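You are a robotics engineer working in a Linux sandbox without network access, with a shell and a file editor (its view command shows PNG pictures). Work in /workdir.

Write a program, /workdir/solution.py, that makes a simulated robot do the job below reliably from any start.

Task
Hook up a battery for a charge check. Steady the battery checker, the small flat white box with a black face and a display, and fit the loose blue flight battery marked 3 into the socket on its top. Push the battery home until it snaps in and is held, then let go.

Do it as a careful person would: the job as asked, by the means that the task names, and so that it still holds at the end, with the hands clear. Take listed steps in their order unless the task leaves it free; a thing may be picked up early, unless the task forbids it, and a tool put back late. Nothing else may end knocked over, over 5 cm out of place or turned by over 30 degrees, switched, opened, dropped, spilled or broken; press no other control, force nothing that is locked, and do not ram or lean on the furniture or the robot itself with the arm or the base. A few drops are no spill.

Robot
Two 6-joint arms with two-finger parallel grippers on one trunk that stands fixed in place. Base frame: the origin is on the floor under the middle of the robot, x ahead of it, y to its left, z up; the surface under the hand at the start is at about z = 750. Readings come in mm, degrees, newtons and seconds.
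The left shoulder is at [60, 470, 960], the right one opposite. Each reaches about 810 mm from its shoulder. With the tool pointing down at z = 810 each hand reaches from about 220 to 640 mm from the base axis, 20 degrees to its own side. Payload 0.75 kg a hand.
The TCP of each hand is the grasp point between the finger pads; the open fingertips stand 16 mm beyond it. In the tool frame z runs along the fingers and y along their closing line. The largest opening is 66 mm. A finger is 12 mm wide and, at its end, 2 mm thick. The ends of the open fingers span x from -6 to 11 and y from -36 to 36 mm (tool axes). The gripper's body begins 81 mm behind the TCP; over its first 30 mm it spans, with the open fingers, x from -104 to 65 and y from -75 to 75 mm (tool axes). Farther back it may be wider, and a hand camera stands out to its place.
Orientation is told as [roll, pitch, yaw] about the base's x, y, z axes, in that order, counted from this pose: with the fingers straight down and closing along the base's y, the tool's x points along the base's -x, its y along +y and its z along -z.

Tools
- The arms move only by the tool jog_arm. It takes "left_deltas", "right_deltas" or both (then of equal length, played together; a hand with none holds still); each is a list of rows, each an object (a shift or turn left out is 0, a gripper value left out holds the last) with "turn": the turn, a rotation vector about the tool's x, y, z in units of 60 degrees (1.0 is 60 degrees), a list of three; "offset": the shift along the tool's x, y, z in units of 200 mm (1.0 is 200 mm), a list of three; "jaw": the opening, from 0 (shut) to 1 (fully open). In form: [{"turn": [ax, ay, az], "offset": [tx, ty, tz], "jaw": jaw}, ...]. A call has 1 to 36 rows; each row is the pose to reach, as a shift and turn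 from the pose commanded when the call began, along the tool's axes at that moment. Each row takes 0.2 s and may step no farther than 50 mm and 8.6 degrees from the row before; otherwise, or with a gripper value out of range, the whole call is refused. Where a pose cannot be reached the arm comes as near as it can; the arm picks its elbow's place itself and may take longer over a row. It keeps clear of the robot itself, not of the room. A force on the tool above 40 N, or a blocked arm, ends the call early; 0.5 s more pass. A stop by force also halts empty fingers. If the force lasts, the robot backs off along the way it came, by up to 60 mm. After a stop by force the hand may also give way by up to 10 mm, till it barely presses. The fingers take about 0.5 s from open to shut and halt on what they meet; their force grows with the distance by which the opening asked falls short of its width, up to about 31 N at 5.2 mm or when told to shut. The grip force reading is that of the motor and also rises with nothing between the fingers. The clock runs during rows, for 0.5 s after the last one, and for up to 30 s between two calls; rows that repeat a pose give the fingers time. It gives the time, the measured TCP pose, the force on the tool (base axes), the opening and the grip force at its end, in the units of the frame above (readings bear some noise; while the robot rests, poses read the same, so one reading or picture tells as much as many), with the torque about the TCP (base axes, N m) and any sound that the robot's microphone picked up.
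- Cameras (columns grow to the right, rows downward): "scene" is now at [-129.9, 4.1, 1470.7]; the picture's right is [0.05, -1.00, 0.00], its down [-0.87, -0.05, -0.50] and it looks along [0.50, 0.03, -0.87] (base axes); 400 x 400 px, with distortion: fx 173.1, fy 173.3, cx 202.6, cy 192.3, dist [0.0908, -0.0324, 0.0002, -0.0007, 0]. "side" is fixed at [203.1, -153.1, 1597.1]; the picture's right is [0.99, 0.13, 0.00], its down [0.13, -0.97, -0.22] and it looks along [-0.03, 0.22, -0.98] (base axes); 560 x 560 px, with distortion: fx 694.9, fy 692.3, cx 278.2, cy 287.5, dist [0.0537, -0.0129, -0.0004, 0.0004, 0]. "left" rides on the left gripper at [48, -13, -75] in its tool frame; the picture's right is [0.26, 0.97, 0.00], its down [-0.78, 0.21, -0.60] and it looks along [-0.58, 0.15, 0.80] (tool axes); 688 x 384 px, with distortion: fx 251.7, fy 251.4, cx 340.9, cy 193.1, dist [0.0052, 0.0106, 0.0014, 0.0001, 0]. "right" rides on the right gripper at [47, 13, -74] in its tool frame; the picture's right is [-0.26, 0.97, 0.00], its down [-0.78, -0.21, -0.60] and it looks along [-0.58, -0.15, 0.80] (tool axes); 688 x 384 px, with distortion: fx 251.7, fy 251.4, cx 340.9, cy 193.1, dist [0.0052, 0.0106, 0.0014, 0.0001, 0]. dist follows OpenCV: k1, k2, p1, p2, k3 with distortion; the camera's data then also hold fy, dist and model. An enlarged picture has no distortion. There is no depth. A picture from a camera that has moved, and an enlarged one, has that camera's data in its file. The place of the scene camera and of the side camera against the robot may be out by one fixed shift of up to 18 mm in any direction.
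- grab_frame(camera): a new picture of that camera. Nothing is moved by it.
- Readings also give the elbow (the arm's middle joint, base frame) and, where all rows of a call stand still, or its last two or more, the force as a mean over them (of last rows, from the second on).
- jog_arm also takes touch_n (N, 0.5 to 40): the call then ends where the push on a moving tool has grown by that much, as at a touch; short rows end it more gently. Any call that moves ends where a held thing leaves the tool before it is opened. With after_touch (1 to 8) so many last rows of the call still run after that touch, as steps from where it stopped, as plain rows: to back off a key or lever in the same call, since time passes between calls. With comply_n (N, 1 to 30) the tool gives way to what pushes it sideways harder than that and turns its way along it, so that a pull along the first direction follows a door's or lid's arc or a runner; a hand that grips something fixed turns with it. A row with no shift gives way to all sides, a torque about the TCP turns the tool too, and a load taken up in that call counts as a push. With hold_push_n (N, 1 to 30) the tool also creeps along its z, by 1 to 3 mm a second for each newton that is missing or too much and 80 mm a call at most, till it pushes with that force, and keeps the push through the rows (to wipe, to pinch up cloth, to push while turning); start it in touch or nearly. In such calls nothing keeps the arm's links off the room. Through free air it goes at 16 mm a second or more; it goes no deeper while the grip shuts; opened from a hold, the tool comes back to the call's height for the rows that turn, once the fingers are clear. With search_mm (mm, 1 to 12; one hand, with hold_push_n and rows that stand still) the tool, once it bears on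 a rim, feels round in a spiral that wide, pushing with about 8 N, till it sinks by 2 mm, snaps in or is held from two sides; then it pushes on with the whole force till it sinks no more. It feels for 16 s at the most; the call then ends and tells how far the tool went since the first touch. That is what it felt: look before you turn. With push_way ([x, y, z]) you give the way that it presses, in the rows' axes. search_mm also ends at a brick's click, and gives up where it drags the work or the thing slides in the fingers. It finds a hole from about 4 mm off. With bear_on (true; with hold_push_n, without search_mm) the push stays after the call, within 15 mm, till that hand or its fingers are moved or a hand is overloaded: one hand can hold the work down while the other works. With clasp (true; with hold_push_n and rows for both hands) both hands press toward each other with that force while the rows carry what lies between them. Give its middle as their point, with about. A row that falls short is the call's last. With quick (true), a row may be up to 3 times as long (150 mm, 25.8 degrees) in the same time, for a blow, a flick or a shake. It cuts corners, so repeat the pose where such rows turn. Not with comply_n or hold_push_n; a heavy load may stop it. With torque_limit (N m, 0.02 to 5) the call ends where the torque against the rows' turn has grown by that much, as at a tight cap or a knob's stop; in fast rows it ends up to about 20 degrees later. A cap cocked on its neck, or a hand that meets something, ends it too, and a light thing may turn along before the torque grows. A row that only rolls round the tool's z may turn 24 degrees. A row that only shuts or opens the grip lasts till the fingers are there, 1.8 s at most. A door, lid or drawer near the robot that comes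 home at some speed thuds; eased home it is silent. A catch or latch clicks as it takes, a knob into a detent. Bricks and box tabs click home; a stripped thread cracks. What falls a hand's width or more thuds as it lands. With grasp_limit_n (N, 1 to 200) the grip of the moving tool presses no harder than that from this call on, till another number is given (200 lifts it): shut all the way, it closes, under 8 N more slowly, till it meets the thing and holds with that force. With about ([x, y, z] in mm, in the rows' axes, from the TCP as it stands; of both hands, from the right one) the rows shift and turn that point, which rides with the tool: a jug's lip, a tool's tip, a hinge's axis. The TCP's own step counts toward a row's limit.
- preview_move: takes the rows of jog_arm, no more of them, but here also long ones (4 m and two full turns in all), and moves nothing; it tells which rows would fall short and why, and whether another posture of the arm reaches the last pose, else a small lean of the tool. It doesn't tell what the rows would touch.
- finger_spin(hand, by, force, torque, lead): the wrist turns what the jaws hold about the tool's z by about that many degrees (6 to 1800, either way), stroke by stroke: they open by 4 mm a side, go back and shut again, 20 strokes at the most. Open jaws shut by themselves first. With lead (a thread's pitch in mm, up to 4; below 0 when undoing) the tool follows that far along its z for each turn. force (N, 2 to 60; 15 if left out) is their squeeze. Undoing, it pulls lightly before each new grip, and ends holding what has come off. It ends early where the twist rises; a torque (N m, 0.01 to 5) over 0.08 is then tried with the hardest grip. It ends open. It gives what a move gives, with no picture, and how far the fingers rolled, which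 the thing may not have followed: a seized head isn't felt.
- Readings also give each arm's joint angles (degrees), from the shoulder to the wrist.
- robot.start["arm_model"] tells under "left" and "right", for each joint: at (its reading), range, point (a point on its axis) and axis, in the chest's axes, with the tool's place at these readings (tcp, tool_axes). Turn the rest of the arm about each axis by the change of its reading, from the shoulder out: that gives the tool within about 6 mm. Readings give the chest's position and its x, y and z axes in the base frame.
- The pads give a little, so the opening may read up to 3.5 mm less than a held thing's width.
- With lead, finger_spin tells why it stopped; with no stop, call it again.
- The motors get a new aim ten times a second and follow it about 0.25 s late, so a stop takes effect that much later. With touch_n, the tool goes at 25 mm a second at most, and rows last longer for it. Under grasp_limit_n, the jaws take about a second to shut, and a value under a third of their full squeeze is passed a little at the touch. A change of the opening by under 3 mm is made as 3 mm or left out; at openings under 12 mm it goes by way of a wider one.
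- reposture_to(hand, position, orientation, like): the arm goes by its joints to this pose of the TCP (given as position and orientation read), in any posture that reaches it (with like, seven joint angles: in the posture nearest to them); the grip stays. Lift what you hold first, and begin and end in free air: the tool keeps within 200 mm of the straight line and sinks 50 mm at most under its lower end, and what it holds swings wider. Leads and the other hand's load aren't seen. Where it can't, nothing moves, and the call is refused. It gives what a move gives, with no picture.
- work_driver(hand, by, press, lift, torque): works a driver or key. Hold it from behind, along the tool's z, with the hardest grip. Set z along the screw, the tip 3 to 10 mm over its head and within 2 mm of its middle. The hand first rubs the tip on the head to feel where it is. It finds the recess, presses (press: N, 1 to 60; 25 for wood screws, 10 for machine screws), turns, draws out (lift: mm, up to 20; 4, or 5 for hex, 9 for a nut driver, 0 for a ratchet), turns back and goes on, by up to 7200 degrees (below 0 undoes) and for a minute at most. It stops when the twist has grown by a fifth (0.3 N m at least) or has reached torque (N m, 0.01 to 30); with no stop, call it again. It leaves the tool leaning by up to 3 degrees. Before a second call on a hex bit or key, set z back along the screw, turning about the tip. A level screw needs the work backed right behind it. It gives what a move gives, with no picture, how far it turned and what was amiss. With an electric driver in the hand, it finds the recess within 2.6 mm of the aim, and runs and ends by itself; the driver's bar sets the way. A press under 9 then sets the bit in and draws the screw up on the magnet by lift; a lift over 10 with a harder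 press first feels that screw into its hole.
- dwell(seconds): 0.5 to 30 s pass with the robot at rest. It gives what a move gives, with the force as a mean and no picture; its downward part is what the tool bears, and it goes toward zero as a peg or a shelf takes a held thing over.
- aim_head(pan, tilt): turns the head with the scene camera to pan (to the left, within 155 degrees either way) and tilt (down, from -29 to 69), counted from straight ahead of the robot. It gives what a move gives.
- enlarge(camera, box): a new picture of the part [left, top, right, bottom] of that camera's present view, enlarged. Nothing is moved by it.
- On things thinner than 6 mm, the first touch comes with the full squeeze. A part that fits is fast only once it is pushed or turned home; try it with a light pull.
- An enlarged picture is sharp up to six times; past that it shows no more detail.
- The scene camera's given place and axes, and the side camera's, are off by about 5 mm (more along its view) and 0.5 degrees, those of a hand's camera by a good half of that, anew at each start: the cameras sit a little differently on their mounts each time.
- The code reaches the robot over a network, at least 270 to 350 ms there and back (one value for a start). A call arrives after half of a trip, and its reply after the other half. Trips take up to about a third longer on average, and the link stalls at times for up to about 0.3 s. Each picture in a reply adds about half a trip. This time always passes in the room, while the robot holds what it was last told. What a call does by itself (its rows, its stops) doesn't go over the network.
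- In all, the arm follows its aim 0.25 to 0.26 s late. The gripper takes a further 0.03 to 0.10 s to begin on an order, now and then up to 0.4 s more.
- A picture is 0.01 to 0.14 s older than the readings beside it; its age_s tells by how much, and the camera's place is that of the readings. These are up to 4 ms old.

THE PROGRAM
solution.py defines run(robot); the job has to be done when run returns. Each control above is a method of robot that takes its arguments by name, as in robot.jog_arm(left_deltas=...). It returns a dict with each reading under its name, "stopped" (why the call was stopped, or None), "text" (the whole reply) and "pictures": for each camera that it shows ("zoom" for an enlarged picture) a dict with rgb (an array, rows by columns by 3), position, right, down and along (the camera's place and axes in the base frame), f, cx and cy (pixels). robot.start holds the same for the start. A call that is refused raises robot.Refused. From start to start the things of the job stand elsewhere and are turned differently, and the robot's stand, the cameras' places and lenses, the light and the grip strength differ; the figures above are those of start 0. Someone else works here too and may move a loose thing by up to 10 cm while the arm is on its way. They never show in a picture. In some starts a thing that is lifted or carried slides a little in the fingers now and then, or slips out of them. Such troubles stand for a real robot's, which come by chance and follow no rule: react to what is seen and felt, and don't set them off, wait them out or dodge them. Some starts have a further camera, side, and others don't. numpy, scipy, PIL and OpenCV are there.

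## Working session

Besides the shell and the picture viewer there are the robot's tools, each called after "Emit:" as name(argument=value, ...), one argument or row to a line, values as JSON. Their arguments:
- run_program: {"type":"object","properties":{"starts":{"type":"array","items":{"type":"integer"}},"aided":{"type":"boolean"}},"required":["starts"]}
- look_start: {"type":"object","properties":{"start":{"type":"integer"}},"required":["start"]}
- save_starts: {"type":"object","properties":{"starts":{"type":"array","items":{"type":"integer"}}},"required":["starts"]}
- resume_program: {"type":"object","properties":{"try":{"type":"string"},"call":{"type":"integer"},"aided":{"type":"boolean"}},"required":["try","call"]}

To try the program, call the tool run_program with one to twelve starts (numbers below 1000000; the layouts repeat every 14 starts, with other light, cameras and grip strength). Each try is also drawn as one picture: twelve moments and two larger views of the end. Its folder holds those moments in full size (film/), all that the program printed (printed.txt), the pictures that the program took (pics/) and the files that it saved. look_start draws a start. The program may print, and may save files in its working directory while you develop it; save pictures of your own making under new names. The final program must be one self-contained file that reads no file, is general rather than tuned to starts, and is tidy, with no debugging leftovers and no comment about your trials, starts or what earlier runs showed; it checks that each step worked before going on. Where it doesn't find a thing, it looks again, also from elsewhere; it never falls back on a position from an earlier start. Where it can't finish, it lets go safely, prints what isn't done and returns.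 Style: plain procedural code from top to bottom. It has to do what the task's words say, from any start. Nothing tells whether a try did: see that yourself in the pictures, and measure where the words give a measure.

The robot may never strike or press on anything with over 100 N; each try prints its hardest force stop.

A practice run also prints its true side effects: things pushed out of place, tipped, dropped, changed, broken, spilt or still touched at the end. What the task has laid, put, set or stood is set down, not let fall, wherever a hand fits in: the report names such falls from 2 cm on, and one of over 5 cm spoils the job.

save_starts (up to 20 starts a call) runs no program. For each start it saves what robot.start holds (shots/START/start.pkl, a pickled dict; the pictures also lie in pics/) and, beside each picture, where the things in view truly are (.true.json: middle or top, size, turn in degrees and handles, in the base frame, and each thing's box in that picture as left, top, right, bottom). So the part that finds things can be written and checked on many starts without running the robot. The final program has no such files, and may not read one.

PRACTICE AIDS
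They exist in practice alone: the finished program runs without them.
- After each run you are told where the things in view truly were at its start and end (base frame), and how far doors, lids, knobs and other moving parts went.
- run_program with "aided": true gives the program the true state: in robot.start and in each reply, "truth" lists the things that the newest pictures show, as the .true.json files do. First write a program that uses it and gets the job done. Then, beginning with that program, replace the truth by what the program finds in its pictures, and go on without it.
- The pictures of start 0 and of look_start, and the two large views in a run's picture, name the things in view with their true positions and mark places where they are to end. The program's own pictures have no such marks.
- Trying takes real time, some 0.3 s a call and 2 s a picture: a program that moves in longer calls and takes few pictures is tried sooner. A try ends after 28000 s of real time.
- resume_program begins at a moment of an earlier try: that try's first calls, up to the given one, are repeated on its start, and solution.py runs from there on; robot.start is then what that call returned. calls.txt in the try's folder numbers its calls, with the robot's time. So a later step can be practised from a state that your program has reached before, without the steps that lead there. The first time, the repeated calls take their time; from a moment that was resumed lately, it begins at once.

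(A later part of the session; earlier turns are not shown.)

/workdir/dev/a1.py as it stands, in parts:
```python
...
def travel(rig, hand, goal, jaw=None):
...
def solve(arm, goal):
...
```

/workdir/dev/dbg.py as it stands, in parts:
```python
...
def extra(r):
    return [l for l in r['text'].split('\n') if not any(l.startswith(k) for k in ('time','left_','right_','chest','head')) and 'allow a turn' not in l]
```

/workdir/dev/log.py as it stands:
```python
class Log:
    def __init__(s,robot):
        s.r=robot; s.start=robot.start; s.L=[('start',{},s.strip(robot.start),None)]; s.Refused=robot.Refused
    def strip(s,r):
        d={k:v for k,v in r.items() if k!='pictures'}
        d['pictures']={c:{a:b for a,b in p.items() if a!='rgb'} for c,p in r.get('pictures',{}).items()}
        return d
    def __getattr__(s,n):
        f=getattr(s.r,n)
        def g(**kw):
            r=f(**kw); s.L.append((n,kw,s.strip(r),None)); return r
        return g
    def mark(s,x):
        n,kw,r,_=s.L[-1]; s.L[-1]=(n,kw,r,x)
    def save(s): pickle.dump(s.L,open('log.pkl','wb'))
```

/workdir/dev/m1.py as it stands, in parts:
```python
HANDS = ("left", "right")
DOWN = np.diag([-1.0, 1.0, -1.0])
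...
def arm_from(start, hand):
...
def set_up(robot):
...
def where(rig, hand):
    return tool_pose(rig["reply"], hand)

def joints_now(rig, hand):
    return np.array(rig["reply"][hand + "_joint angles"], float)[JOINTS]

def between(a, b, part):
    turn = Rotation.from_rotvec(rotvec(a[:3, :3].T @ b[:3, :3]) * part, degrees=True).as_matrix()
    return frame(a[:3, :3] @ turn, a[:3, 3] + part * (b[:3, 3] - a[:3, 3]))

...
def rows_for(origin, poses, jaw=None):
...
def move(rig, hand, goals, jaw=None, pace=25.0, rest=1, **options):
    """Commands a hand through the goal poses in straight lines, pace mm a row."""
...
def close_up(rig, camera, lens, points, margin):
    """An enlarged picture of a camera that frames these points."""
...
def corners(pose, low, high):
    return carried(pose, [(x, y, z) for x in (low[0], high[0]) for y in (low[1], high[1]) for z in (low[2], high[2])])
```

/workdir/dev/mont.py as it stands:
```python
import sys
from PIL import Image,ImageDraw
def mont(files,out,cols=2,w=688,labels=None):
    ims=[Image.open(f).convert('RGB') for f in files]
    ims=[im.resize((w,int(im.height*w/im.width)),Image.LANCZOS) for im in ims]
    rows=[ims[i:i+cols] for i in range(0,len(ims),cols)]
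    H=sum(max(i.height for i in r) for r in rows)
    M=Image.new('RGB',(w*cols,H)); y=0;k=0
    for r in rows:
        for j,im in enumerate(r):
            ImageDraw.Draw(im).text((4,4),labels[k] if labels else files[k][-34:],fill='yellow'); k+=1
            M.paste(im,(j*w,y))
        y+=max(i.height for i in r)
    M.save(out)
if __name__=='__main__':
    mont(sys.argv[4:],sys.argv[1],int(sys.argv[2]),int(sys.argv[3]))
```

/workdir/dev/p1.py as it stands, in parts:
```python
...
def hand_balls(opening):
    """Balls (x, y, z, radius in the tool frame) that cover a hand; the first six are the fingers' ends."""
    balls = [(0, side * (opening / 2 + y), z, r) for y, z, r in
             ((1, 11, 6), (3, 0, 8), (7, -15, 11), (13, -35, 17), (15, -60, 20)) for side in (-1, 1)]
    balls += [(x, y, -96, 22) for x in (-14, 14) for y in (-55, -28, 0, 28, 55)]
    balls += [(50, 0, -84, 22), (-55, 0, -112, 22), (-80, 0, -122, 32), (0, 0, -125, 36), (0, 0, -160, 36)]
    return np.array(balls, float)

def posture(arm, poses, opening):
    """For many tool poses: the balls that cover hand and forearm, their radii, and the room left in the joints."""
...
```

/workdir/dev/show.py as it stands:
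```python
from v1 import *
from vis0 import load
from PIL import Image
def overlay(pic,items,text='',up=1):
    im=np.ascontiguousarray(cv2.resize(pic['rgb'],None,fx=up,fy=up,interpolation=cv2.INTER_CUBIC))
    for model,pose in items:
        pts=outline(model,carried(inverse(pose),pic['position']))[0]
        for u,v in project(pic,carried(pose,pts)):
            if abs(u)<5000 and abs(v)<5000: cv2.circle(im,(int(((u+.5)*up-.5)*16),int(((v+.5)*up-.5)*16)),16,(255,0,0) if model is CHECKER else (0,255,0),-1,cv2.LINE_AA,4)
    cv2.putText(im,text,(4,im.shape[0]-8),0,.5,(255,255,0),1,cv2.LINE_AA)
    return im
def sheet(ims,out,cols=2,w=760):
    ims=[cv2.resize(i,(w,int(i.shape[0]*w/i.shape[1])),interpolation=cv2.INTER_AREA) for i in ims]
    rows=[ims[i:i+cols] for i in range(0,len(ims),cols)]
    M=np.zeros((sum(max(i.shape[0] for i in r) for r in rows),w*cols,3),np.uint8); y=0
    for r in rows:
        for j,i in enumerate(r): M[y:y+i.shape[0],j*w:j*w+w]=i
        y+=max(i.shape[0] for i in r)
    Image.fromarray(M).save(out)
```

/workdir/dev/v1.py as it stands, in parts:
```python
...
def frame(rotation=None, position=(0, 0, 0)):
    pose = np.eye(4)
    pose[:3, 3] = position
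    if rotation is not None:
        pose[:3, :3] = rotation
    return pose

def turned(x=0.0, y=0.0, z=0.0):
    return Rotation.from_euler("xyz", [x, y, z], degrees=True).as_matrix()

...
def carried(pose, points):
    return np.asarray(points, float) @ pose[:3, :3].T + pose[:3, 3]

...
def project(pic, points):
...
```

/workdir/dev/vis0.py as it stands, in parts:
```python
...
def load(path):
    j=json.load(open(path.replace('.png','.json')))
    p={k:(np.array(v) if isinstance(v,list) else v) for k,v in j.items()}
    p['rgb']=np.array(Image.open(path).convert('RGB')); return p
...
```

Emit:
run_program(
  starts=[5],
  aided=true,
)

```text
start 5: the program ran to its end; ended at 154 s after 90 calls; force stops 0; side effects: pack tipped; pack is still touched; picture: runs/008_start5/film.png
truly, at the start (base frame, mm): battery checker middle [277.0, -29.0, 764.0], turned -74.0 degrees; bench scale tare button middle [474.0, -205.0, 769.0], slid to -0.0 (shut 0.0, open 2.0); white remote flight mode switch middle [490.0, 226.0, 787.0], slid to 4.0 (shut 0.0, open 8.0); white remote throttle stick middle [502.0, 269.0, 802.0], turned to -0.0 degrees (shut 0.0, open 32.0); white remote elevator stick middle [515.0, 180.0, 803.0], turned to 0.0 degrees (shut 0.0, open 22.0); bench scale middle [560.0, -150.0, 759.0], turned -90.0 degrees; white remote power button middle [508.0, 226.0, 786.0], slid to -0.0 (shut 0.0, open 1.0); white remote aileron gimbal middle [515.0, 180.0, 786.0], turned to 0.0 degrees (shut -22.0, open 22.0); white remote rudder gimbal middle [508.0, 270.0, 786.0], turned to 0.0 degrees (shut -22.0, open 22.0); remote control middle [488.0, 224.0, 768.0], turned -85.0 degrees; number 3 flight battery middle [300.0, 50.0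, 754.0], turned -90.0 degrees; balsa sheet middle [540.0, -380.0, 753.0], turned -96.0 degrees; balsa offcut middle [689.0, -94.0, 753.0], turned -98.0 degrees; port sport plane propeller middle [711.0, 0.0, 796.0], turned to -0.0 degrees (shut 0.0, open 360.0); thrust stand knob middle [759.0, -97.0, 784.0], turned to 0.0 degrees (shut 0.0, open 180.0); thrust stand switch middle [759.0, -205.0, 780.0], slid to 0.0 (shut 0.0, open 10.0)
truly, at the end (base frame, mm): battery checker middle [269.0, -109.0, 764.0], turned -73.0 degrees; number 3 flight battery middle [243.0, -140.0, 793.0], turned -76.0 degrees; bench scale tare button middle [474.0, -205.0, 769.0], slid to -0.0 (shut 0.0, open 2.0); bench scale middle [560.0, -150.0, 759.0], turned -90.0 degrees; white remote elevator stick middle [515.0, 180.0, 803.0], turned to 0.0 degrees (shut 0.0, open 22.0); white remote aileron gimbal middle [515.0, 180.0, 786.0], turned to 0.0 degrees (shut -22.0, open 22.0); white remote flight mode switch middle [490.0, 226.0, 787.0], slid to 4.0 (shut 0.0, open 8.0); remote control middle [488.0, 224.0, 768.0], turned -85.0 degrees; white remote power button middle [508.0, 226.0, 786.0], slid to -0.0 (shut 0.0, open 1.0); balsa sheet middle [540.0, -380.0, 753.0], turned -96.0 degrees; white remote throttle stick middle [502.0, 269.0, 802.0], turned to -0.0 degrees (shut 0.0, open 32.0); white remote rudder gimbal middle [508.0, 270.0, 786.0], turned to 0.0 degrees (shut -22.0, open 22.0); balsa offcut middle [689.0, -94.0, 753.0], turned -98.0 degrees; port sport plane propeller middle [711.0, 0.0, 796.0], turned to -0.0 degrees (shut 0.0, open 360.0)
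truly, parts that move: bench scale tare button slides from 0 (shut) to 2 (open) mm: -0 at the start, -0 to -0 on the way, -0 at the end; white remote flight mode switch slides from 0 (shut) to 8 (open) mm: 4 at the start, 4 to 4 on the way, 4 at the end; white remote throttle stick turns from 0 (shut) to 32 (open) degrees: -0 at the start, -0 to -0 on the way, -0 at the end; white remote elevator stick turns from 0 (shut) to 22 (open) degrees: 0 at the start, 0 to 0 on the way, 0 at the end; white remote power button slides from 0 (shut) to 1 (open) mm: -0 at the start, -0 to -0 on the way, -0 at the end; white remote aileron gimbal turns from -22 (shut) to 22 (open) degrees: 0 at the start, 0 to 0 on the way, 0 at the end; white remote rudder gimbal turns from -22 (shut) to 22 (open) degrees: 0 at the start, 0 to 0 on the way, 0 at the end; port sport plane propeller turns from 0 (shut) to 360 (open) degrees: -0 at the start, -0 to -0 on the way, -0 at the end
68.7] [  5.8   3.  -73.4]
   rel [-4.5 -6.3  1.5] [2.2 0.9 0.5] tip [ 3.2  3.  41.4] []
18 t104 pinch 0.88 0.62 [261.7 -90.6 748.8] [  2.8   2.2 -74. ] | [ 261.3 -116.6  769.3] [  5.2   2.5 -73.4]
   rel [-4.2 -6.5  1.8] [2.3 0.4 0.6] tip [ 1.   2.9 14.6] []
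19 t107 pinch 0.92 0.83 [261.6 -91.3 748.6] [  3.    2.1 -73.9] | [ 260.3 -116.5  769.6] [  6.3   2.9 -75.7]
   rel [-5.3 -7.1  2.3] [ 3.4  0.6 -1.9] tip [-0.7  0.8  9.9] []
20 t110 pinch 0.90 0.89 [262.3 -89.  748.7] [  3.    2.4 -73.9] | [ 261.  -113.7  770.2] [  7.1   3.5 -75.3]
   rel [-5.8 -6.9  2.9] [ 4.2  1.1 -1.4] tip [-1.4  1.2  9.8] []
3 56.0 2.2
21 t118 squeeze 3 0.86 0.91 [264.8 -86.4 748.9] [  3.3   2.4 -74. ] | [ 263.9 -110.7  770.8] [  8.    3.9 -74.9]
   rel [-6.1 -6.2  3.2] [ 4.7  1.5 -1. ] tip [-1.2 -1.9 10.1] []
5 55.7 5.1
22 t122 squeeze 5 0.90 0.91 [265.  -86.3 749. ] [  3.1   2.4 -74. ] | [ 264.3 -110.5  771. ] [  8.3   4.2 -74.8]
   rel [-6.2 -6.   3.3] [ 5.2  1.7 -0.8] tip [-1.2 -1.8 10. ] []
7 51.5 6.0
23 t126 squeeze 7 0.82 0.91 [265.9 -85.7 749.1] [  3.5   2.3 -74. ] | [ 265.5 -109.5  771.5] [  8.9   4.2 -74.2]
   rel [-6.4 -5.6  3.6] [ 5.4  1.9 -0.4] tip [-1.4 -4.  10. ] []
9 44.0 8.4
24 t130 squeeze 9 0.92 0.95 [267.6 -84.5 749.6] [  3.3   2.5 -74. ] | [ 267.4 -108.3  771.5] [  8.9   4.4 -74.2]
   rel [-6.4 -5.4  3.3] [ 5.7  1.8 -0.3] tip [-1.6 -6.9  9.7] []
12 43.7 11.8
25 t133 squeeze 12 0.93 0.94 [267.9 -84.4 749.7] [  3.2   2.7 -74. ] | [ 267.8 -108.2  771.7] [  9.1   4.4 -74.2]
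   rel [-6.4 -5.3  3.3] [ 5.9  1.8 -0.3] tip [-1.6 -6.8  9.7] []
15 43.7 14.3
26 t136 squeeze 15 0.94 0.93 [268.4 -84.2 749.7] [  3.2   2.7 -74. ] | [ 268.5 -108.1  771.7] [  9.1   4.5 -74.2]
   rel [-6.4 -5.2  3.3] [ 6.   1.8 -0.3] tip [-1.6 -7.   9.8] []
19 43.4 18.8
27 t140 squeeze 19 0.93 0.91 [268.7 -84.1 749.7] [  3.3   2.7 -74. ] | [ 268.9 -107.9  771.7] [  9.2   4.4 -74.3]
   rel [-6.4 -5.1  3.4] [ 5.9  1.8 -0.4] tip [-1.5 -6.9  9.8] []
24 43.4 24.1
28 t143 squeeze 24 0.94 0.91 [268.9 -83.7 749.7] [  3.3   2.7 -74. ] | [ 269.1 -107.5  771.8] [  9.2   4.4 -74.4]
   rel [-6.4 -5.   3.4] [ 5.9  1.8 -0.5] tip [-1.3 -6.6  9.6] []
200 43.1 24.0
29 t147 squeeze 200 0.93 0.91 [269.1 -83.9 749.7] [  3.3   2.6 -74. ] | [ 269.4 -107.8  771.8] [  9.2   4.5 -74.6]
   rel [-6.3 -5.   3.5] [ 5.9  1.8 -0.8] tip [-1.5 -6.5  9.8] []
30 t151 end 0.79 0.04 [270.2 -92.4 749.3] [  2.9   1.8 -74.1] | [ 270.4 -116.6  771.8] [  8.8   3.6 -74.4]
   rel [-5.7 -5.2  3.5] [ 5.9  1.8 -0.4] tip [  3.8 -15.9  26.2] []
```

```bash
cd /workdir; head -42 runs/008_start5/printed.txt | cut -c1-250; python3 dev/mont.py dev/a.png 3 520 runs/008_start5/note0{05,06,08,09,12,13,14,16,19,21,24,30}.jpg
```

```text
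0 t12 right look 0.59 [299.6  68.  744.2] [ -0.9   0.8 -91.2]
1 t19 right look 0.65 [296.3  64.2 745. ] [  0.8   1.5 -91.7]
2 t24 right look 0.75 [295.3  64.3 745.6] [  0.2   2.6 -91.3]
3 t29 right look 0.79 [295.6  63.7 746.9] [  2.    4.  -91.4]
grip err [ 1.6 -2.1 -1. ] [-1.1 -1.7  0. ]
19.0 23.9 []
4 t34 right look 0.81 [291.7  59.5 798.2] [  1.4   2.1 -91.3]
held [ 0.5 -0.9  0.4] [2.  1.5 0.1]
[]
[]
5 t44 left look 0.34 [251.9 -67.3 751.3] [ -1.    2.  -69.2]
6 t48 left look 0.59 [256.3 -66.9 751.9] [  0.2  -1.4 -64.8]
7 t52 left look 0.39 [261.7 -72.7 753.5] [  0.7   0.2 -66.7]
before [8.0, -10.9, -8.8] [263.8 -14.2 782.5] [-144.8   31.   130. ]
[] [-8.8, 16.5, 18.3] [265.2 -18.4 769.4] [-144.1   33.2  130.1]
8 t56 left look 0.94 [270.9 -78.6 754.8] [ -0.3   0.8 -66.7]
tip on checker [-48.1  11.6   3.1] [-144.2   34.  -163.2]
[]
9 t59 align 0.19 0.84 [261.3 -40.5 752. ] [  1.   -0.5 -75.2] | [271.4 -63.1 817.5] [  0.4   0.9 -73.7]
   rel [-3.3  5.1 45.3] [-0.5  1.3  1.4] tip [-4.  -1.3 46.8] []
10 t63 align 0.36 0.87 [248.1 -52.  745.4] [  0.1  -0.  -73.6] | [259.8 -70.5 786.6] [  1.   -0.5 -75.4]
   rel [-7.3  6.1 21.2] [ 0.9 -0.5 -1.8] tip [-8.6  0.1 23.4] []
11 t66 align 0.49 0.85 [252.6 -66.9 747.3] [  1.7   0.2 -73.8] | [248.2 -80.1 773.1] [ -0.3   0.3 -73.4]
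   rel [-17.   -7.2   6.1] [-2.1  0.1  0.4] tip [-18.2 -12.8   8.8] []
12 t71 align 0.95 0.84 [256.  -76.  748.4] [  3.5   1.9 -73.6] | [253.7 -98.4 772.1] [  1.9   0.2 -74.1]
   rel [-8.2 -7.1  4.8] [-1.6 -1.7 -0.5] tip [ -9.6 -12.8   7.2] []
13 t75 align 0.93 0.78 [259.3 -79.2 749.4] [  3.5   2.  -73.5] | [ 257.  -102.7  771.6] [  4.2   2.9 -72.8]
   rel [-7.2 -7.4  3.5] [0.6 0.9 0.7] tip [ -8.1 -13.    5.4] []
14 t78 laid 0.92 0.73 [262.5 -84.8 749.1] [  3.5   1.9 -73.6] | [ 259.8 -108.6  771.1] [  4.3   2.3 -72.9]
   rel [-6.9 -7.9  3.3] [0.8 0.4 0.7] tip [ -8.4 -13.2   4.6] []
15 t81 open 0.93 0.72 [262.6 -85.  749.2] [  3.6   1.9 -73.5] | [ 260.2 -108.8  770.5] [  5.9   2.8 -72.9]
   rel [-6.8 -7.7  2.5] [2.3 0.9 0.5] tip [ -5.7 -13.5   1.5] []
16 t83 up 0.90 0.53 [263.5 -91.7 748.7] [  3.8   1.6 -73.7] | [ 262.2 -117.8  769.6] [  5.7   2.8 -73.9]
   rel [-4.2 -7.1  2. ] [ 1.9  1.2 -0.3] tip [  1.  -17.6  25.9] []
[]
17 t99 pinch 0.68 0.58 [263.6 -89.6 748.5] [  3.6   2.2 -73.9] | [ 263.1 -115.4  768.7] [  5.8   3.  -73.4]
   rel [-4.5 -6.3  1.5] [2.2 0.9 0.5] tip [ 3.2  3.  41.4] []
18 t104 pinch 0.88 0.62 [261.7 -90.6 748.8] [  2.8   2.2 -74. ] | [ 261.3 -116.6  769.3] [  5.2   2.5 -73.4]
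   rel [-4.2 -6.5  1.8] [2.3 0.4 0.6] tip [ 1.   2.9 14.6] []
19 t107 pinch 0.92 0.83 [261.6 -91.3 748.6] [  3.    2.1 -73.9] | [ 260.3 -116.5  769.6] [  6.3   2.9 -75.7]
   rel [-5.3 -7.1  2.3] [ 3.4  0.6 -1.9] tip [-0.7  0.8  9.9] []
20 t110 pinch 0.90 0.89 [262.3 -89.  748.7] [  3.    2.4 -73.9] | [ 261.  -113.7  770.2] [  7.1   3.5 -75.3]
```

View /workdir/dev/a.png

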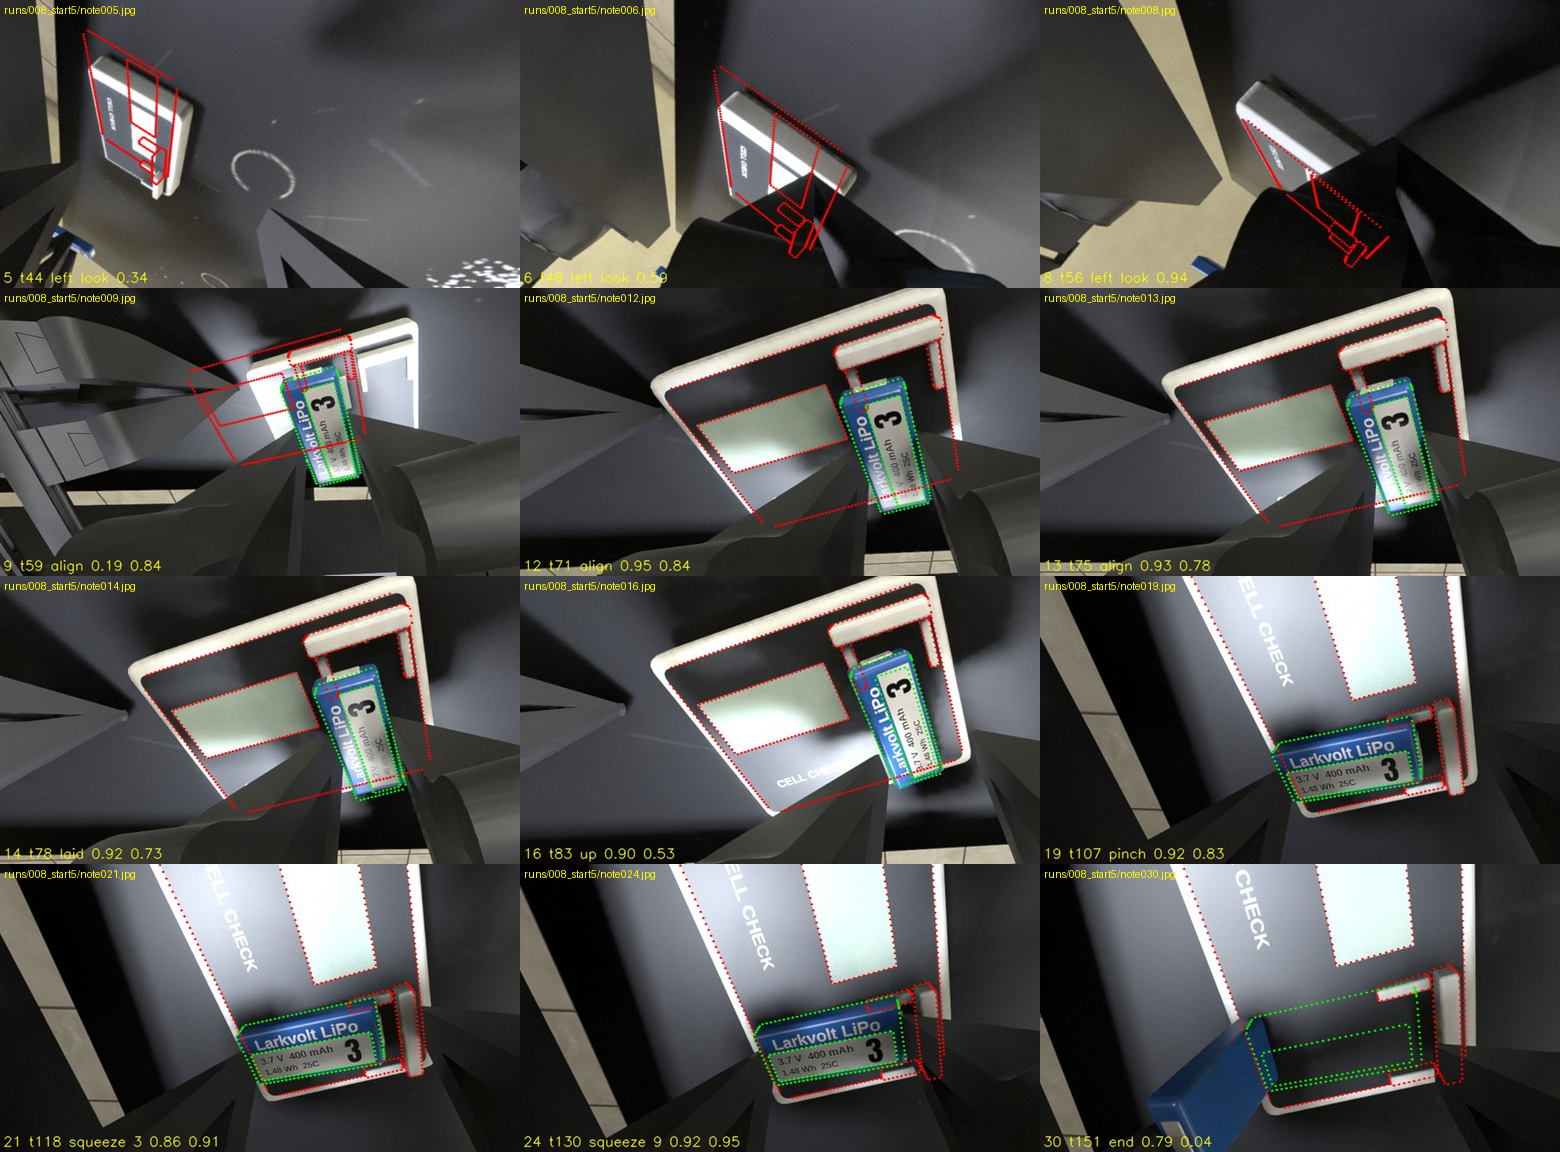

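```bash
cd /workdir; ls runs/008_start5/film; tail -12 runs/008_start5/calls.txt | cut -c1-200; python3 - <<'E'
from PIL import Image
im=Image.open('/workdir/runs/008_start5/film.png'); print(im.size); im.crop((0,600,1280,1000)).save('/workdir/dev/a.png')
import pickle
L=pickle.load(open('/workdir/runs/008_start5/log.pkl','rb'))
for n,kw,r,_ in L[-7:]:
    print(n,r['time'],r['right_width'],r['right_grip_force'],r['right_position'],r['right_force'])
E
```

```text
00_0s.png
01_12s.png
02_25s.png
03_38s.png
04_51s.png
05_63s.png
06_81s.png
07_96s.png
08_109s.png
09_126s.png
10_140s.png
11_154s.png
79 136.4 s jog_arm
80 136.9 s enlarge
81 139.8 s jog_arm
82 140.3 s enlarge
83 143.2 s jog_arm
84 143.7 s enlarge
85 146.7 s jog_arm
86 147.2 s enlarge
87 149.6 s jog_arm
88 151.1 s jog_arm
89 151.4 s enlarge
90 153.8 s jog_arm
(1280, 1000)Traceback (most recent call last):
  File "<stdin>", line 6, in <module>
KeyError: 'time'
```

View /workdir/dev/a.png

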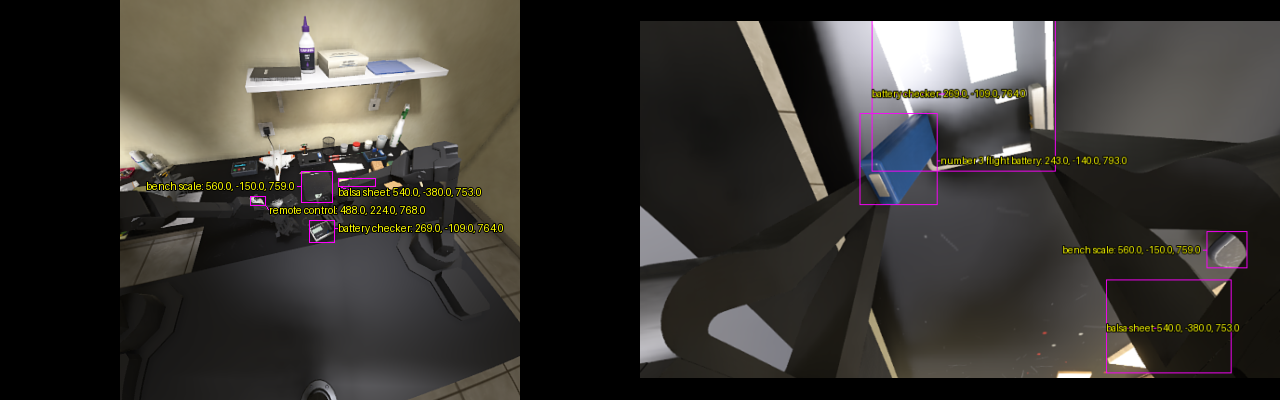

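```bash
cd /workdir; cat > dev/e4.py <<'E'
def run(robot):
    robot=Log(robot); rig=set_up(robot); pics=[]
    try:
        move(rig,'left',[frame(DOWN,[300,330,950])])
        for roll,jaw in ((0,1),(90,1),(180,0),(-90,0)):
            G=frame(turned(z=-100)@turned(y=85)@turned(z=roll)@DOWN,[300,40,1080])
            travel(rig,'right',G,jaw); print(extra(rig['reply']),solve(rig['right']['arm'],G))
            T=where(rig,'right')
            for cam in ('side','scene'):
                pic=close_up(rig,cam,robot.start['pictures'][cam],corners(T,(-100,-80,-240),(70,80,20)),5)
                pics.append((pic,T,jaw))
        pickle.dump(pics,open('hand.pkl','wb'))
        travel(rig,'right',frame(DOWN,[300,-330,950]),1)
        rng=np.random.default_rng(0); data=[]
        for way,lean,roll,jaw in ((100,45,0,0),(100,45,90,0),(100,45,180,0),(70,35,135,0),(70,50,225,0)):
            S=frame(turned(z=way)@turned(y=lean)@turned(z=roll)@DOWN,[320,20,870])
            if solve(rig['left']['arm'],S) is None or abs(solve(rig['left']['arm'],S)[5])>170: print('skip',way,lean,roll); continue
            travel(rig,'left',S,jaw); print(extra(rig['reply']))
            for k in range(22):
                R=turned(z=rng.uniform(0,360))@turned(y=rng.choice([0,0,15,25]))
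                R=R@turned(z=rng.uniform(0,360))@DOWN
                end=frame(R,S[:3,3]+[rng.uniform(-50,50),0,rng.uniform(-5,20)]); a=frame(None,[0,-175,0])@end
                q=solve(rig['right']['arm'],a)
                if q is None or abs(q[5])>160: continue
                mid=frame(DOWN,a[:3,3]); 
                path=[a]+[between(a,end,t) for t in np.arange(1,36)/35]
                r=robot.preview_move(right_deltas=rows_for(rig['right']['aim'],path))
                data.append((where(rig,'left'),joints_now(rig,'left'),path,r['text']))
        pickle.dump(data,open('guard.pkl','wb'))
        for d in data[:3]: print(d[3][:600])
    finally:
        robot.save()
E
cat dev/v1.py dev/m1.py dev/p1.py dev/a1.py dev/log.py dev/dbg.py dev/e4.py > solution.py
```

```text
(no output)
```

Emit:
run_program(
  starts=[0],
  aided=true,
)

```text
start 0: the program ran to its end; ended at 88 s after 103 calls; force stops 0; side effects: none; picture: runs/009_start0/film.png
truly, at the start (base frame, mm): battery checker middle [250.0, -112.0, 764.0], turned 119.0 degrees; white remote elevator stick middle [515.0, 230.0, 803.0], turned to 0.0 degrees (shut 0.0, open 22.0); white remote right steering trim button middle [496.0, 229.0, 786.0], slid to -0.0 (shut 0.0, open 1.0); white remote left steering trim button middle [495.0, 243.0, 786.0], slid to -0.0 (shut 0.0, open 1.0); white remote flight mode switch middle [490.0, 275.0, 787.0], slid to 4.0 (shut 0.0, open 8.0); white remote nose-up trim button middle [503.0, 253.0, 786.0], slid to -0.0 (shut 0.0, open 1.0); white remote aileron gimbal middle [515.0, 230.0, 786.0], turned to 0.0 degrees (shut -22.0, open 22.0); white remote power button middle [508.0, 276.0, 786.0], slid to -0.0 (shut 0.0, open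 1.0); white remote throttle stick middle [502.0, 319.0, 802.0], turned to -0.0 degrees (shut 0.0, open 32.0); number 3 flight battery middle [300.0, 100.0, 754.0], turned -90.0 degrees; remote control middle [488.0, 274.0, 768.0], turned -85.0 degrees; white remote rudder gimbal middle [508.0, 319.0, 786.0], turned to 0.0 degrees (shut -22.0, open 22.0); bench scale tare button middle [474.0, -155.0, 769.0], slid to -0.0 (shut 0.0, open 2.0); bench scale middle [560.0, -100.0, 759.0], turned -90.0 degrees; starboard sport plane propeller middle [717.0, 178.0, 796.0], turned to -0.0 degrees (shut 0.0, open 360.0); balsa sheet middle [540.0, -330.0, 753.0], turned -96.0 degrees
truly, at the end (base frame, mm): battery checker middle [250.0, -112.0, 764.0], turned 119.0 degrees; number 3 flight battery middle [300.0, 100.0, 754.0], turned -90.0 degrees; bench scale tare button middle [474.0, -155.0, 769.0], slid to -0.0 (shut 0.0, open 2.0); white remote right steering trim button middle [496.0, 229.0, 786.0], slid to -0.0 (shut 0.0, open 1.0); bench scale middle [560.0, -100.0, 759.0], turned -90.0 degrees; white remote elevator stick middle [515.0, 230.0, 803.0], turned to 0.0 degrees (shut 0.0, open 22.0); white remote left steering trim button middle [495.0, 243.0, 786.0], slid to -0.0 (shut 0.0, open 1.0); white remote aileron gimbal middle [515.0, 230.0, 786.0], turned to 0.0 degrees (shut -22.0, open 22.0); balsa sheet middle [540.0, -330.0, 753.0], turned -96.0 degrees; white remote flight mode switch middle [490.0, 275.0, 787.0], slid to 4.0 (shut 0.0, open 8.0); remote control middle [488.0, 274.0, 768.0], turned -85.0 degrees; white remote power button middle [508.0, 276.0, 786.0], slid to -0.0 (shut 0.0, open 1.0); plywood doubler middle [475.0, -530.0, 751.0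], turned -79.0 degrees; white remote throttle stick middle [502.0, 319.0, 802.0], turned to -0.0 degrees (shut 0.0, open 32.0); white remote rudder gimbal middle [508.0, 319.0, 786.0], turned to 0.0 degrees (shut -22.0, open 22.0); balsa offcut middle [615.0, -445.0, 753.0], turned -15.0 degrees
truly, parts that move: white remote elevator stick turns from 0 (shut) to 22 (open) degrees: 0 at the start, 0 to 0 on the way, 0 at the end; white remote right steering trim button slides from 0 (shut) to 1 (open) mm: -0 at the start, -0 to -0 on the way, -0 at the end; white remote left steering trim button slides from 0 (shut) to 1 (open) mm: -0 at the start, -0 to -0 on the way, -0 at the end; white remote flight mode switch slides from 0 (shut) to 8 (open) mm: 4 at the start, 4 to 4 on the way, 4 at the end; white remote nose-up trim button slides from 0 (shut) to 1 (open) mm: -0 at the start, -0 to -0 on the way, -0 at the end; white remote aileron gimbal turns from -22 (shut) to 22 (open) degrees: 0 at the start, 0 to 0 on the way, 0 at the end; white remote power button slides from 0 (shut) to 1 (open) mm: -0 at the start, -0 to -0 on the way, -0 at the end; white remote throttle stick turns from 0 (shut) to 32 (open) degrees: -0 at the start, -0 to -0 on the way, -0 at the end
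[] [ 56.8  10.6 108.6 133.5  32.7  39.4]
[] [ 56.8  10.6 108.6 133.3  32.7 -50.5]
[] [  56.8   10.6  108.6  133.4   32.6 -140.5]
[] [ 56.8  10.6 108.7 133.5  32.7 129.4]
[]
skip 100 45 90
[]
[]
[]
right hand would fall short: row 1, 2, 3, 4, 5, 6, 7, 8, 9, 10, 11, 12, 13, 14, 15, 16, 17, 18, 19, 20, 21, 22, 23, 24, 25, 26, 27, 28, 29, 30, 31, 32, 33, 34, 35, 36 (row 1: joint 6 at its end (1 is at the shoulder); short by 47.0 mm and 42.0 degrees; another posture of the arm reaches the last pose)
every row is in reach
every row is in reach
```

```bash
cd /workdir; cat > dev/t5.py <<'E'
import sys,pickle; sys.path.insert(0,'dev')
from show import *
exec(open('dev/m1.py').read()); exec(open('dev/p1.py').read())
P=pickle.load(open('runs/009_start0/hand.pkl','rb')); ims=[]
for pic,T,jaw in P[::2]:
    im=(255*(pic['rgb']/255.)**0.55).astype(np.uint8).copy()
    for b in hand_balls(66*jaw):
        w=carried(T,b[:3]); u,v=project(pic,w); d=(w-pic['position'])@pic['along']
        cv2.circle(im,(int(u),int(v)),int(b[3]*pic['f']/d),(255,0,0),1,cv2.LINE_AA)
    ims.append(im)
sheet(ims,'dev/a.png',2,620)
E
python3 dev/t5.py; python3 - <<'E'
import pickle,re
D=pickle.load(open('/workdir/runs/009_start0/guard.pkl','rb'))
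import collections
for d in D[:80]:
    m=re.search(r'\(row (\d+): ([^;]*);',d[3]); print((m.group(1),m.group(2)[-22:]) if m else '-',end=' ')
E
```

```text
('1', '(1 is at the shoulder)') - - - ('31', 'uld meet the other arm') ('34', '(1 is at the shoulder)') ('36', 'uld meet the other arm') ('36', '(1 is at the shoulder)') ('1', '(1 is at the shoulder)') - - ('36', 'uld meet the other arm') - - - - ('31', 'uld meet the other arm') - ('34', '(1 is at the shoulder)') ('30', 'uld meet the other arm') ('28', 'uld meet the other arm') ('32', 'uld meet the other arm') ('27', 'uld meet the other arm') ('1', '(1 is at the shoulder)') ('27', 'uld meet the other arm') ('27', 'uld meet the other arm') ('34', 'uld meet the other arm') ('32', 'uld meet the other arm') ('30', 'uld meet the other arm') - ('34', 'uld meet the other arm') ('27', 'uld meet the other arm') ('27', 'uld meet the other arm') - ('35', 'the arm is stretched') - ('1', '(1 is at the shoulder)') ('32', 'uld meet the other arm') ('1', '(1 is at the shoulder)') - ('33', '(1 is at the shoulder)') ('36', 'uld meet the other arm') ('31', 'uld meet the other arm') ('36', 'uld meet the other arm') ('30', 'uld meet the other arm') - ('24', 'uld meet the other arm') ('25', 'uld meet the other arm') ('34', '(1 is at the shoulder)') ('30', 'uld meet the other arm') ('23', 'uld meet the other arm') ('33', 'uld meet the other arm') ('25', '(1 is at the shoulder)') ('1', '(1 is at the shoulder)') ('1', '(1 is at the shoulder)') ('33', 'uld meet the other arm') - - - - ('32', 'uld meet the other arm') ('30', 'uld meet the other arm') ('1', '(1 is at the shoulder)') ('30', 'uld meet the other arm') - - - - ('28', 'uld meet the other arm') - - - - - ('1', '(1 is at the shoulder)') - ('1', '(1 is at the shoulder)') ('33', 'uld meet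 the other arm') ('35', 'uld meet the other arm') 
```

View /workdir/dev/a.png

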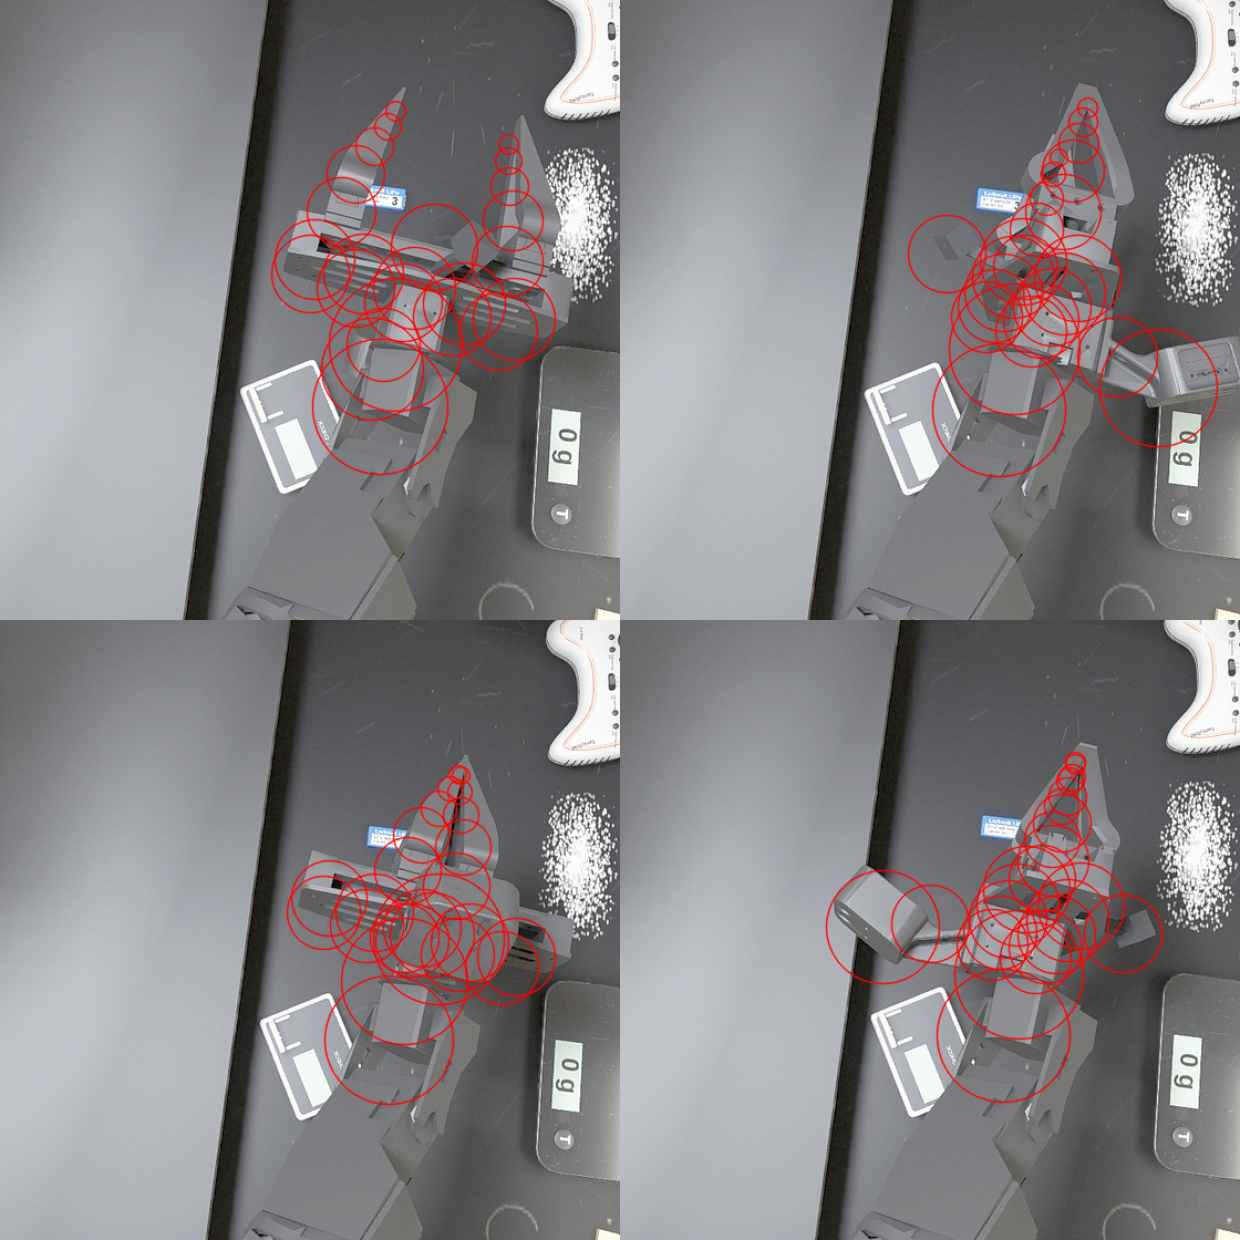

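```bash
cd /workdir; cat > dev/t6.py <<'E'
import sys,pickle,re; sys.path.insert(0,'dev')
from show import *
exec(open('dev/m1.py').read()); exec(open('dev/p1.py').read())
np.set_printoptions(precision=0,suppress=True,linewidth=200)
st=pickle.load(open('shots/0/start.pkl','rb')); arms={h:arm_from(st,h) for h in HANDS}
D=pickle.load(open('runs/009_start0/guard.pkl','rb'))
for S,q,path,text in D:
    m=re.search(r'\(row (\d+): ([^;]*);',text)
    if m and 'other arm' not in m.group(2): continue
    k=int(m.group(1))-1 if m else 35
    a,ar,_=posture(arms['left'],S[None],0); b,br,_=posture(arms['right'],np.array(path[:k+1]),0)
    d=np.linalg.norm(a[0][None,:,None]-b[:,None],axis=-1)-ar[:,None]-br
    kk=k if m else d.min((1,2)).argmin()
    i,j=np.unravel_index(d[kk].argmin(),d[kk].shape); H=np.r_[hand_balls(0),np.full((4,4),999)]
    print('HIT ' if m else 'free',round(d[kk].min()),H[i,:3],H[j,:3])
E
python3 dev/t6.py | sort -k1,1 -k2n | awk '{printf "%s   ", $0; if (NR%2==0) print ""}'
```

```text
HIT  -37 [ 50.   0. -84.] [ 14. -28. -96.]   HIT  -36 [-14. -55. -96.] [ -55.    0. -112.]   
HIT  -35 [   0.    0. -125.] [ 50.   0. -84.]   HIT  -35 [ -80.    0. -122.] [ -80.    0. -122.]   
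HIT  -35 [-14.  55. -96.] [ 14.  28. -96.]   HIT  -34 [ -80.    0. -122.] [ -80.    0. -122.]   
HIT  -33 [ -55.    0. -112.] [ -80.    0. -122.]   HIT  -30 [ -55.    0. -112.] [-14. -55. -96.]   
HIT  -30 [ 14.  28. -96.] [ 14.  55. -96.]   HIT  -29 [ -80.    0. -122.] [ -80.    0. -122.]   
HIT  -28 [ 50.   0. -84.] [ 14. -28. -96.]   HIT  -28 [-14. -55. -96.] [-14.  55. -96.]   
HIT  -26 [-14.  55. -96.] [ -55.    0. -112.]   HIT  -26 [-14.  55. -96.] [ -80.    0. -122.]   
HIT  -26 [-14. -28. -96.] [ 14.  55. -96.]   HIT  -20 [ -80.    0. -122.] [ 14.  55. -96.]   
HIT  -20 [-14.  55. -96.] [ 14.  55. -96.]   HIT  -19 [ -80.    0. -122.] [ -80.    0. -122.]   
HIT  -16 [ -80.    0. -122.] [ 14.  55. -96.]   HIT  -16 [-14.  55. -96.] [-14.  55. -96.]   
HIT  -15 [ -55.    0. -112.] [ 50.   0. -84.]   HIT  -15 [ -55.    0. -112.] [-14.  55. -96.]   
HIT  -15 [ -80.    0. -122.] [ -80.    0. -122.]   HIT  -15 [ -80.    0. -122.] [ -80.    0. -122.]   
HIT  -13 [ 14.  55. -96.] [ 14.  55. -96.]   HIT  -12 [ -55.    0. -112.] [ 50.   0. -84.]   
HIT  -12 [ 50.   0. -84.] [ -55.    0. -112.]   HIT  -11 [-14. -28. -96.] [ 50.   0. -84.]   
HIT  -10 [ -55.    0. -112.] [-14.  55. -96.]   HIT  -9 [ -80.    0. -122.] [ -80.    0. -122.]   
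HIT  -8 [ 50.   0. -84.] [ -55.    0. -112.]   HIT  -7 [ -55.    0. -112.] [ 14.  55. -96.]   
HIT  -2 [ -55.    0. -112.] [ 50.   0. -84.]   free -40 [-14.  55. -96.] [ 14.   0. -96.]   
free -39 [ -80.    0. -122.] [ -80.    0. -122.]   free -39 [-14. -55. -96.] [-14. -55. -96.]   
free -38 [ -80.    0. -122.] [ -80.    0. -122.]   free -37 [ 14.  28. -96.] [ 50.   0. -84.]   
free -37 [-14.  28. -96.] [ 14.  28. -96.]   free -36 [-14. -55. -96.] [-14. -55. -96.]   
free -35 [ 50.   0. -84.] [ 14.  55. -96.]   free -32 [-14.  55. -96.] [ 14.  55. -96.]   
free -31 [ 50.   0. -84.] [-14. -55. -96.]   free -30 [ -55.    0. -112.] [ 14.  55. -96.]   
free -30 [ -80.    0. -122.] [-14.  55. -96.]   free -30 [ 50.   0. -84.] [ 14. -28. -96.]   
free -29 [-14. -55. -96.] [ 14.  55. -96.]   free -28 [ 14. -55. -96.] [ 14.  55. -96.]   
free -27 [ -80.    0. -122.] [-14.  55. -96.]   free -27 [ 14. -55. -96.] [-14.  55. -96.]   
free -27 [ 50.   0. -84.] [ 50.   0. -84.]   free -26 [ 50.   0. -84.] [-14. -28. -96.]   
free -17 [ 14. -55. -96.] [ -80.    0. -122.]   free -16 [ 50.   0. -84.] [ 50.   0. -84.]   
free -15 [-14. -55. -96.] [ -80.    0. -122.]   free -15 [-14. -55. -96.] [ 14.  55. -96.]   
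free -15 [0. 3. 0.] [0. 3. 0.]   free -11 [ 0. -3.  0.] [  0.   7. -15.]   
free -9 [ -80.    0. -122.] [ 14.  55. -96.]   free -8 [ 50.   0. -84.] [ 50.   0. -84.]   
free 3 [ 50.   0. -84.] [-14. -55. -96.]   free 10 [-14. -55. -96.] [-14. -55. -96.]   
```

```bash
cd /workdir; python3 - <<'E'
import pickle,glob,numpy as np
st=pickle.load(open('shots/0/start.pkl','rb'))
print(st['arm_model']['left']['range'], np.array(st['arm_model']['left']['point']).round(1), st['arm_model']['left']['at'])
for f in sorted(glob.glob('runs/*/notes.pkl')):
    N=pickle.load(open(f,'rb')); print(f,[(n[2].split()[0],n[2].split()[-1],''.join(k for k,_ in n[1])) for n in N][:40])
import json
for t in json.load(open(glob.glob('shots/0/pics/*side*.true.json')[0])):
    if 'checker' in t['name'] or 'number 3' in t['name']: print(t)
from PIL import Image
N=pickle.load(open('runs/008_start5/notes.pkl','rb'))
a=N[12][0]['rgb'][0:200,330:688]; b=N[20][0]['rgb'][120:320,200:558]; c=N[6][0]['rgb'][90:290,250:608]; d=N[9][0]['rgb'][20:220,280:638]
Image.fromarray(np.vstack([np.hstack([a,b]),np.hstack([c,d])])).resize((1432,800),Image.BICUBIC).save('dev/a.png')
E
```

```text
[[-175.0, 175.0], [-104.0, 70.0], [0.0, 0.0], [2.0, 178.0], [-175.0, 175.0], [-105.0, 126.0], [-175.0, 175.0]] [[ 60.  470.  -48. ]
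 [ 60.  470.    0. ]
 [ 60.  470.    0. ]
 [156.6 382.7 276.8]
 [303.1 250.3 245.3]
 [376.4 184.1 229.6]
 [375.4 185.  124.9]] [42.1, 13.96, 0.0, 85.08, -0.01, 81.66, 42.0]
runs/006_start3/notes.pkl [('0', '0.79', 'B'), ('1', '0.72', 'B'), ('2', '0.72', 'B'), ('3', '0.75', 'B'), ('4', '0.82', 'B'), ('5', '0.39', 'C'), ('6', '0.58', 'C'), ('7', '0.86', 'C'), ('8', '0.93', 'CB'), ('9', '0.81', 'CB'), ('10', '0.87', 'CB'), ('11', '0.84', 'CB'), ('12', '0.82', 'CB'), ('13', '0.85', 'CB'), ('14', '0.85', 'CB'), ('15', '0.87', 'CB'), ('16', '0.89', 'CB'), ('17', '0.91', 'CB'), ('18', '0.88', 'CB'), ('19', '0.90', 'CB'), ('20', '0.88', 'CB'), ('21', '0.90', 'CB'), ('22', '0.86', 'CB'), ('23', '0.84', 'CB'), ('24', '0.85', 'CB'), ('25', '0.88', 'CB'), ('26', '0.87', 'CB'), ('27', '0.91', 'CB')]
runs/007_start5/notes.pkl [('0', '0.59', 'B'), ('1', '0.68', 'B'), ('2', '0.75', 'B'), ('3', '0.77', 'B'), ('4', '0.82', 'B'), ('5', '0.16', 'C'), ('6', '0.06', 'C'), ('7', '0.00', 'C'), ('8', '0.76', 'CB'), ('9', '0.85', 'CB'), ('10', '0.83', 'CB'), ('11', '0.83', 'CB'), ('12', '0.82', 'CB'), ('13', '0.88', 'CB'), ('14', '0.88', 'CB'), ('15', '0.88', 'CB'), ('16', '0.87', 'CB'), ('17', '0.87', 'CB'), ('18', '0.88', 'CB'), ('19', '0.88', 'CB'), ('20', '0.89', 'CB'), ('21', '0.85', 'CB'), ('22', '0.87', 'CB'), ('23', '0.85', 'CB'), ('24', '0.87', 'CB'), ('25', '0.84', 'CB'), ('26', '0.85', 'CB'), ('27', '0.86', 'CB')]
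runs/008_start5/notes.pkl [('0', '0.59', 'B'), ('1', '0.65', 'B'), ('2', '0.75', 'B'), ('3', '0.79', 'B'), ('4', '0.81', 'B'), ('5', '0.34', 'C'), ('6', '0.59', 'C'), ('7', '0.39', 'C'), ('8', '0.94', 'C'), ('9', '0.84', 'CB'), ('10', '0.87', 'CB'), ('11', '0.85', 'CB'), ('12', '0.84', 'CB'), ('13', '0.78', 'CB'), ('14', '0.73', 'CB'), ('15', '0.72', 'CB'), ('16', '0.53', 'CB'), ('17', '0.58', 'CB'), ('18', '0.62', 'CB'), ('19', '0.83', 'CB'), ('20', '0.89', 'CB'), ('21', '0.91', 'CB'), ('22', '0.91', 'CB'), ('23', '0.91', 'CB'), ('24', '0.95', 'CB'), ('25', '0.94', 'CB'), ('26', '0.93', 'CB'), ('27', '0.91', 'CB'), ('28', '0.91', 'CB'), ('29', '0.91', 'CB'), ('30', '0.04', 'CB')]Traceback (most recent call last):
  File "<stdin>", line 8, in <module>
TypeError: string indices must be integers, not 'str'
```

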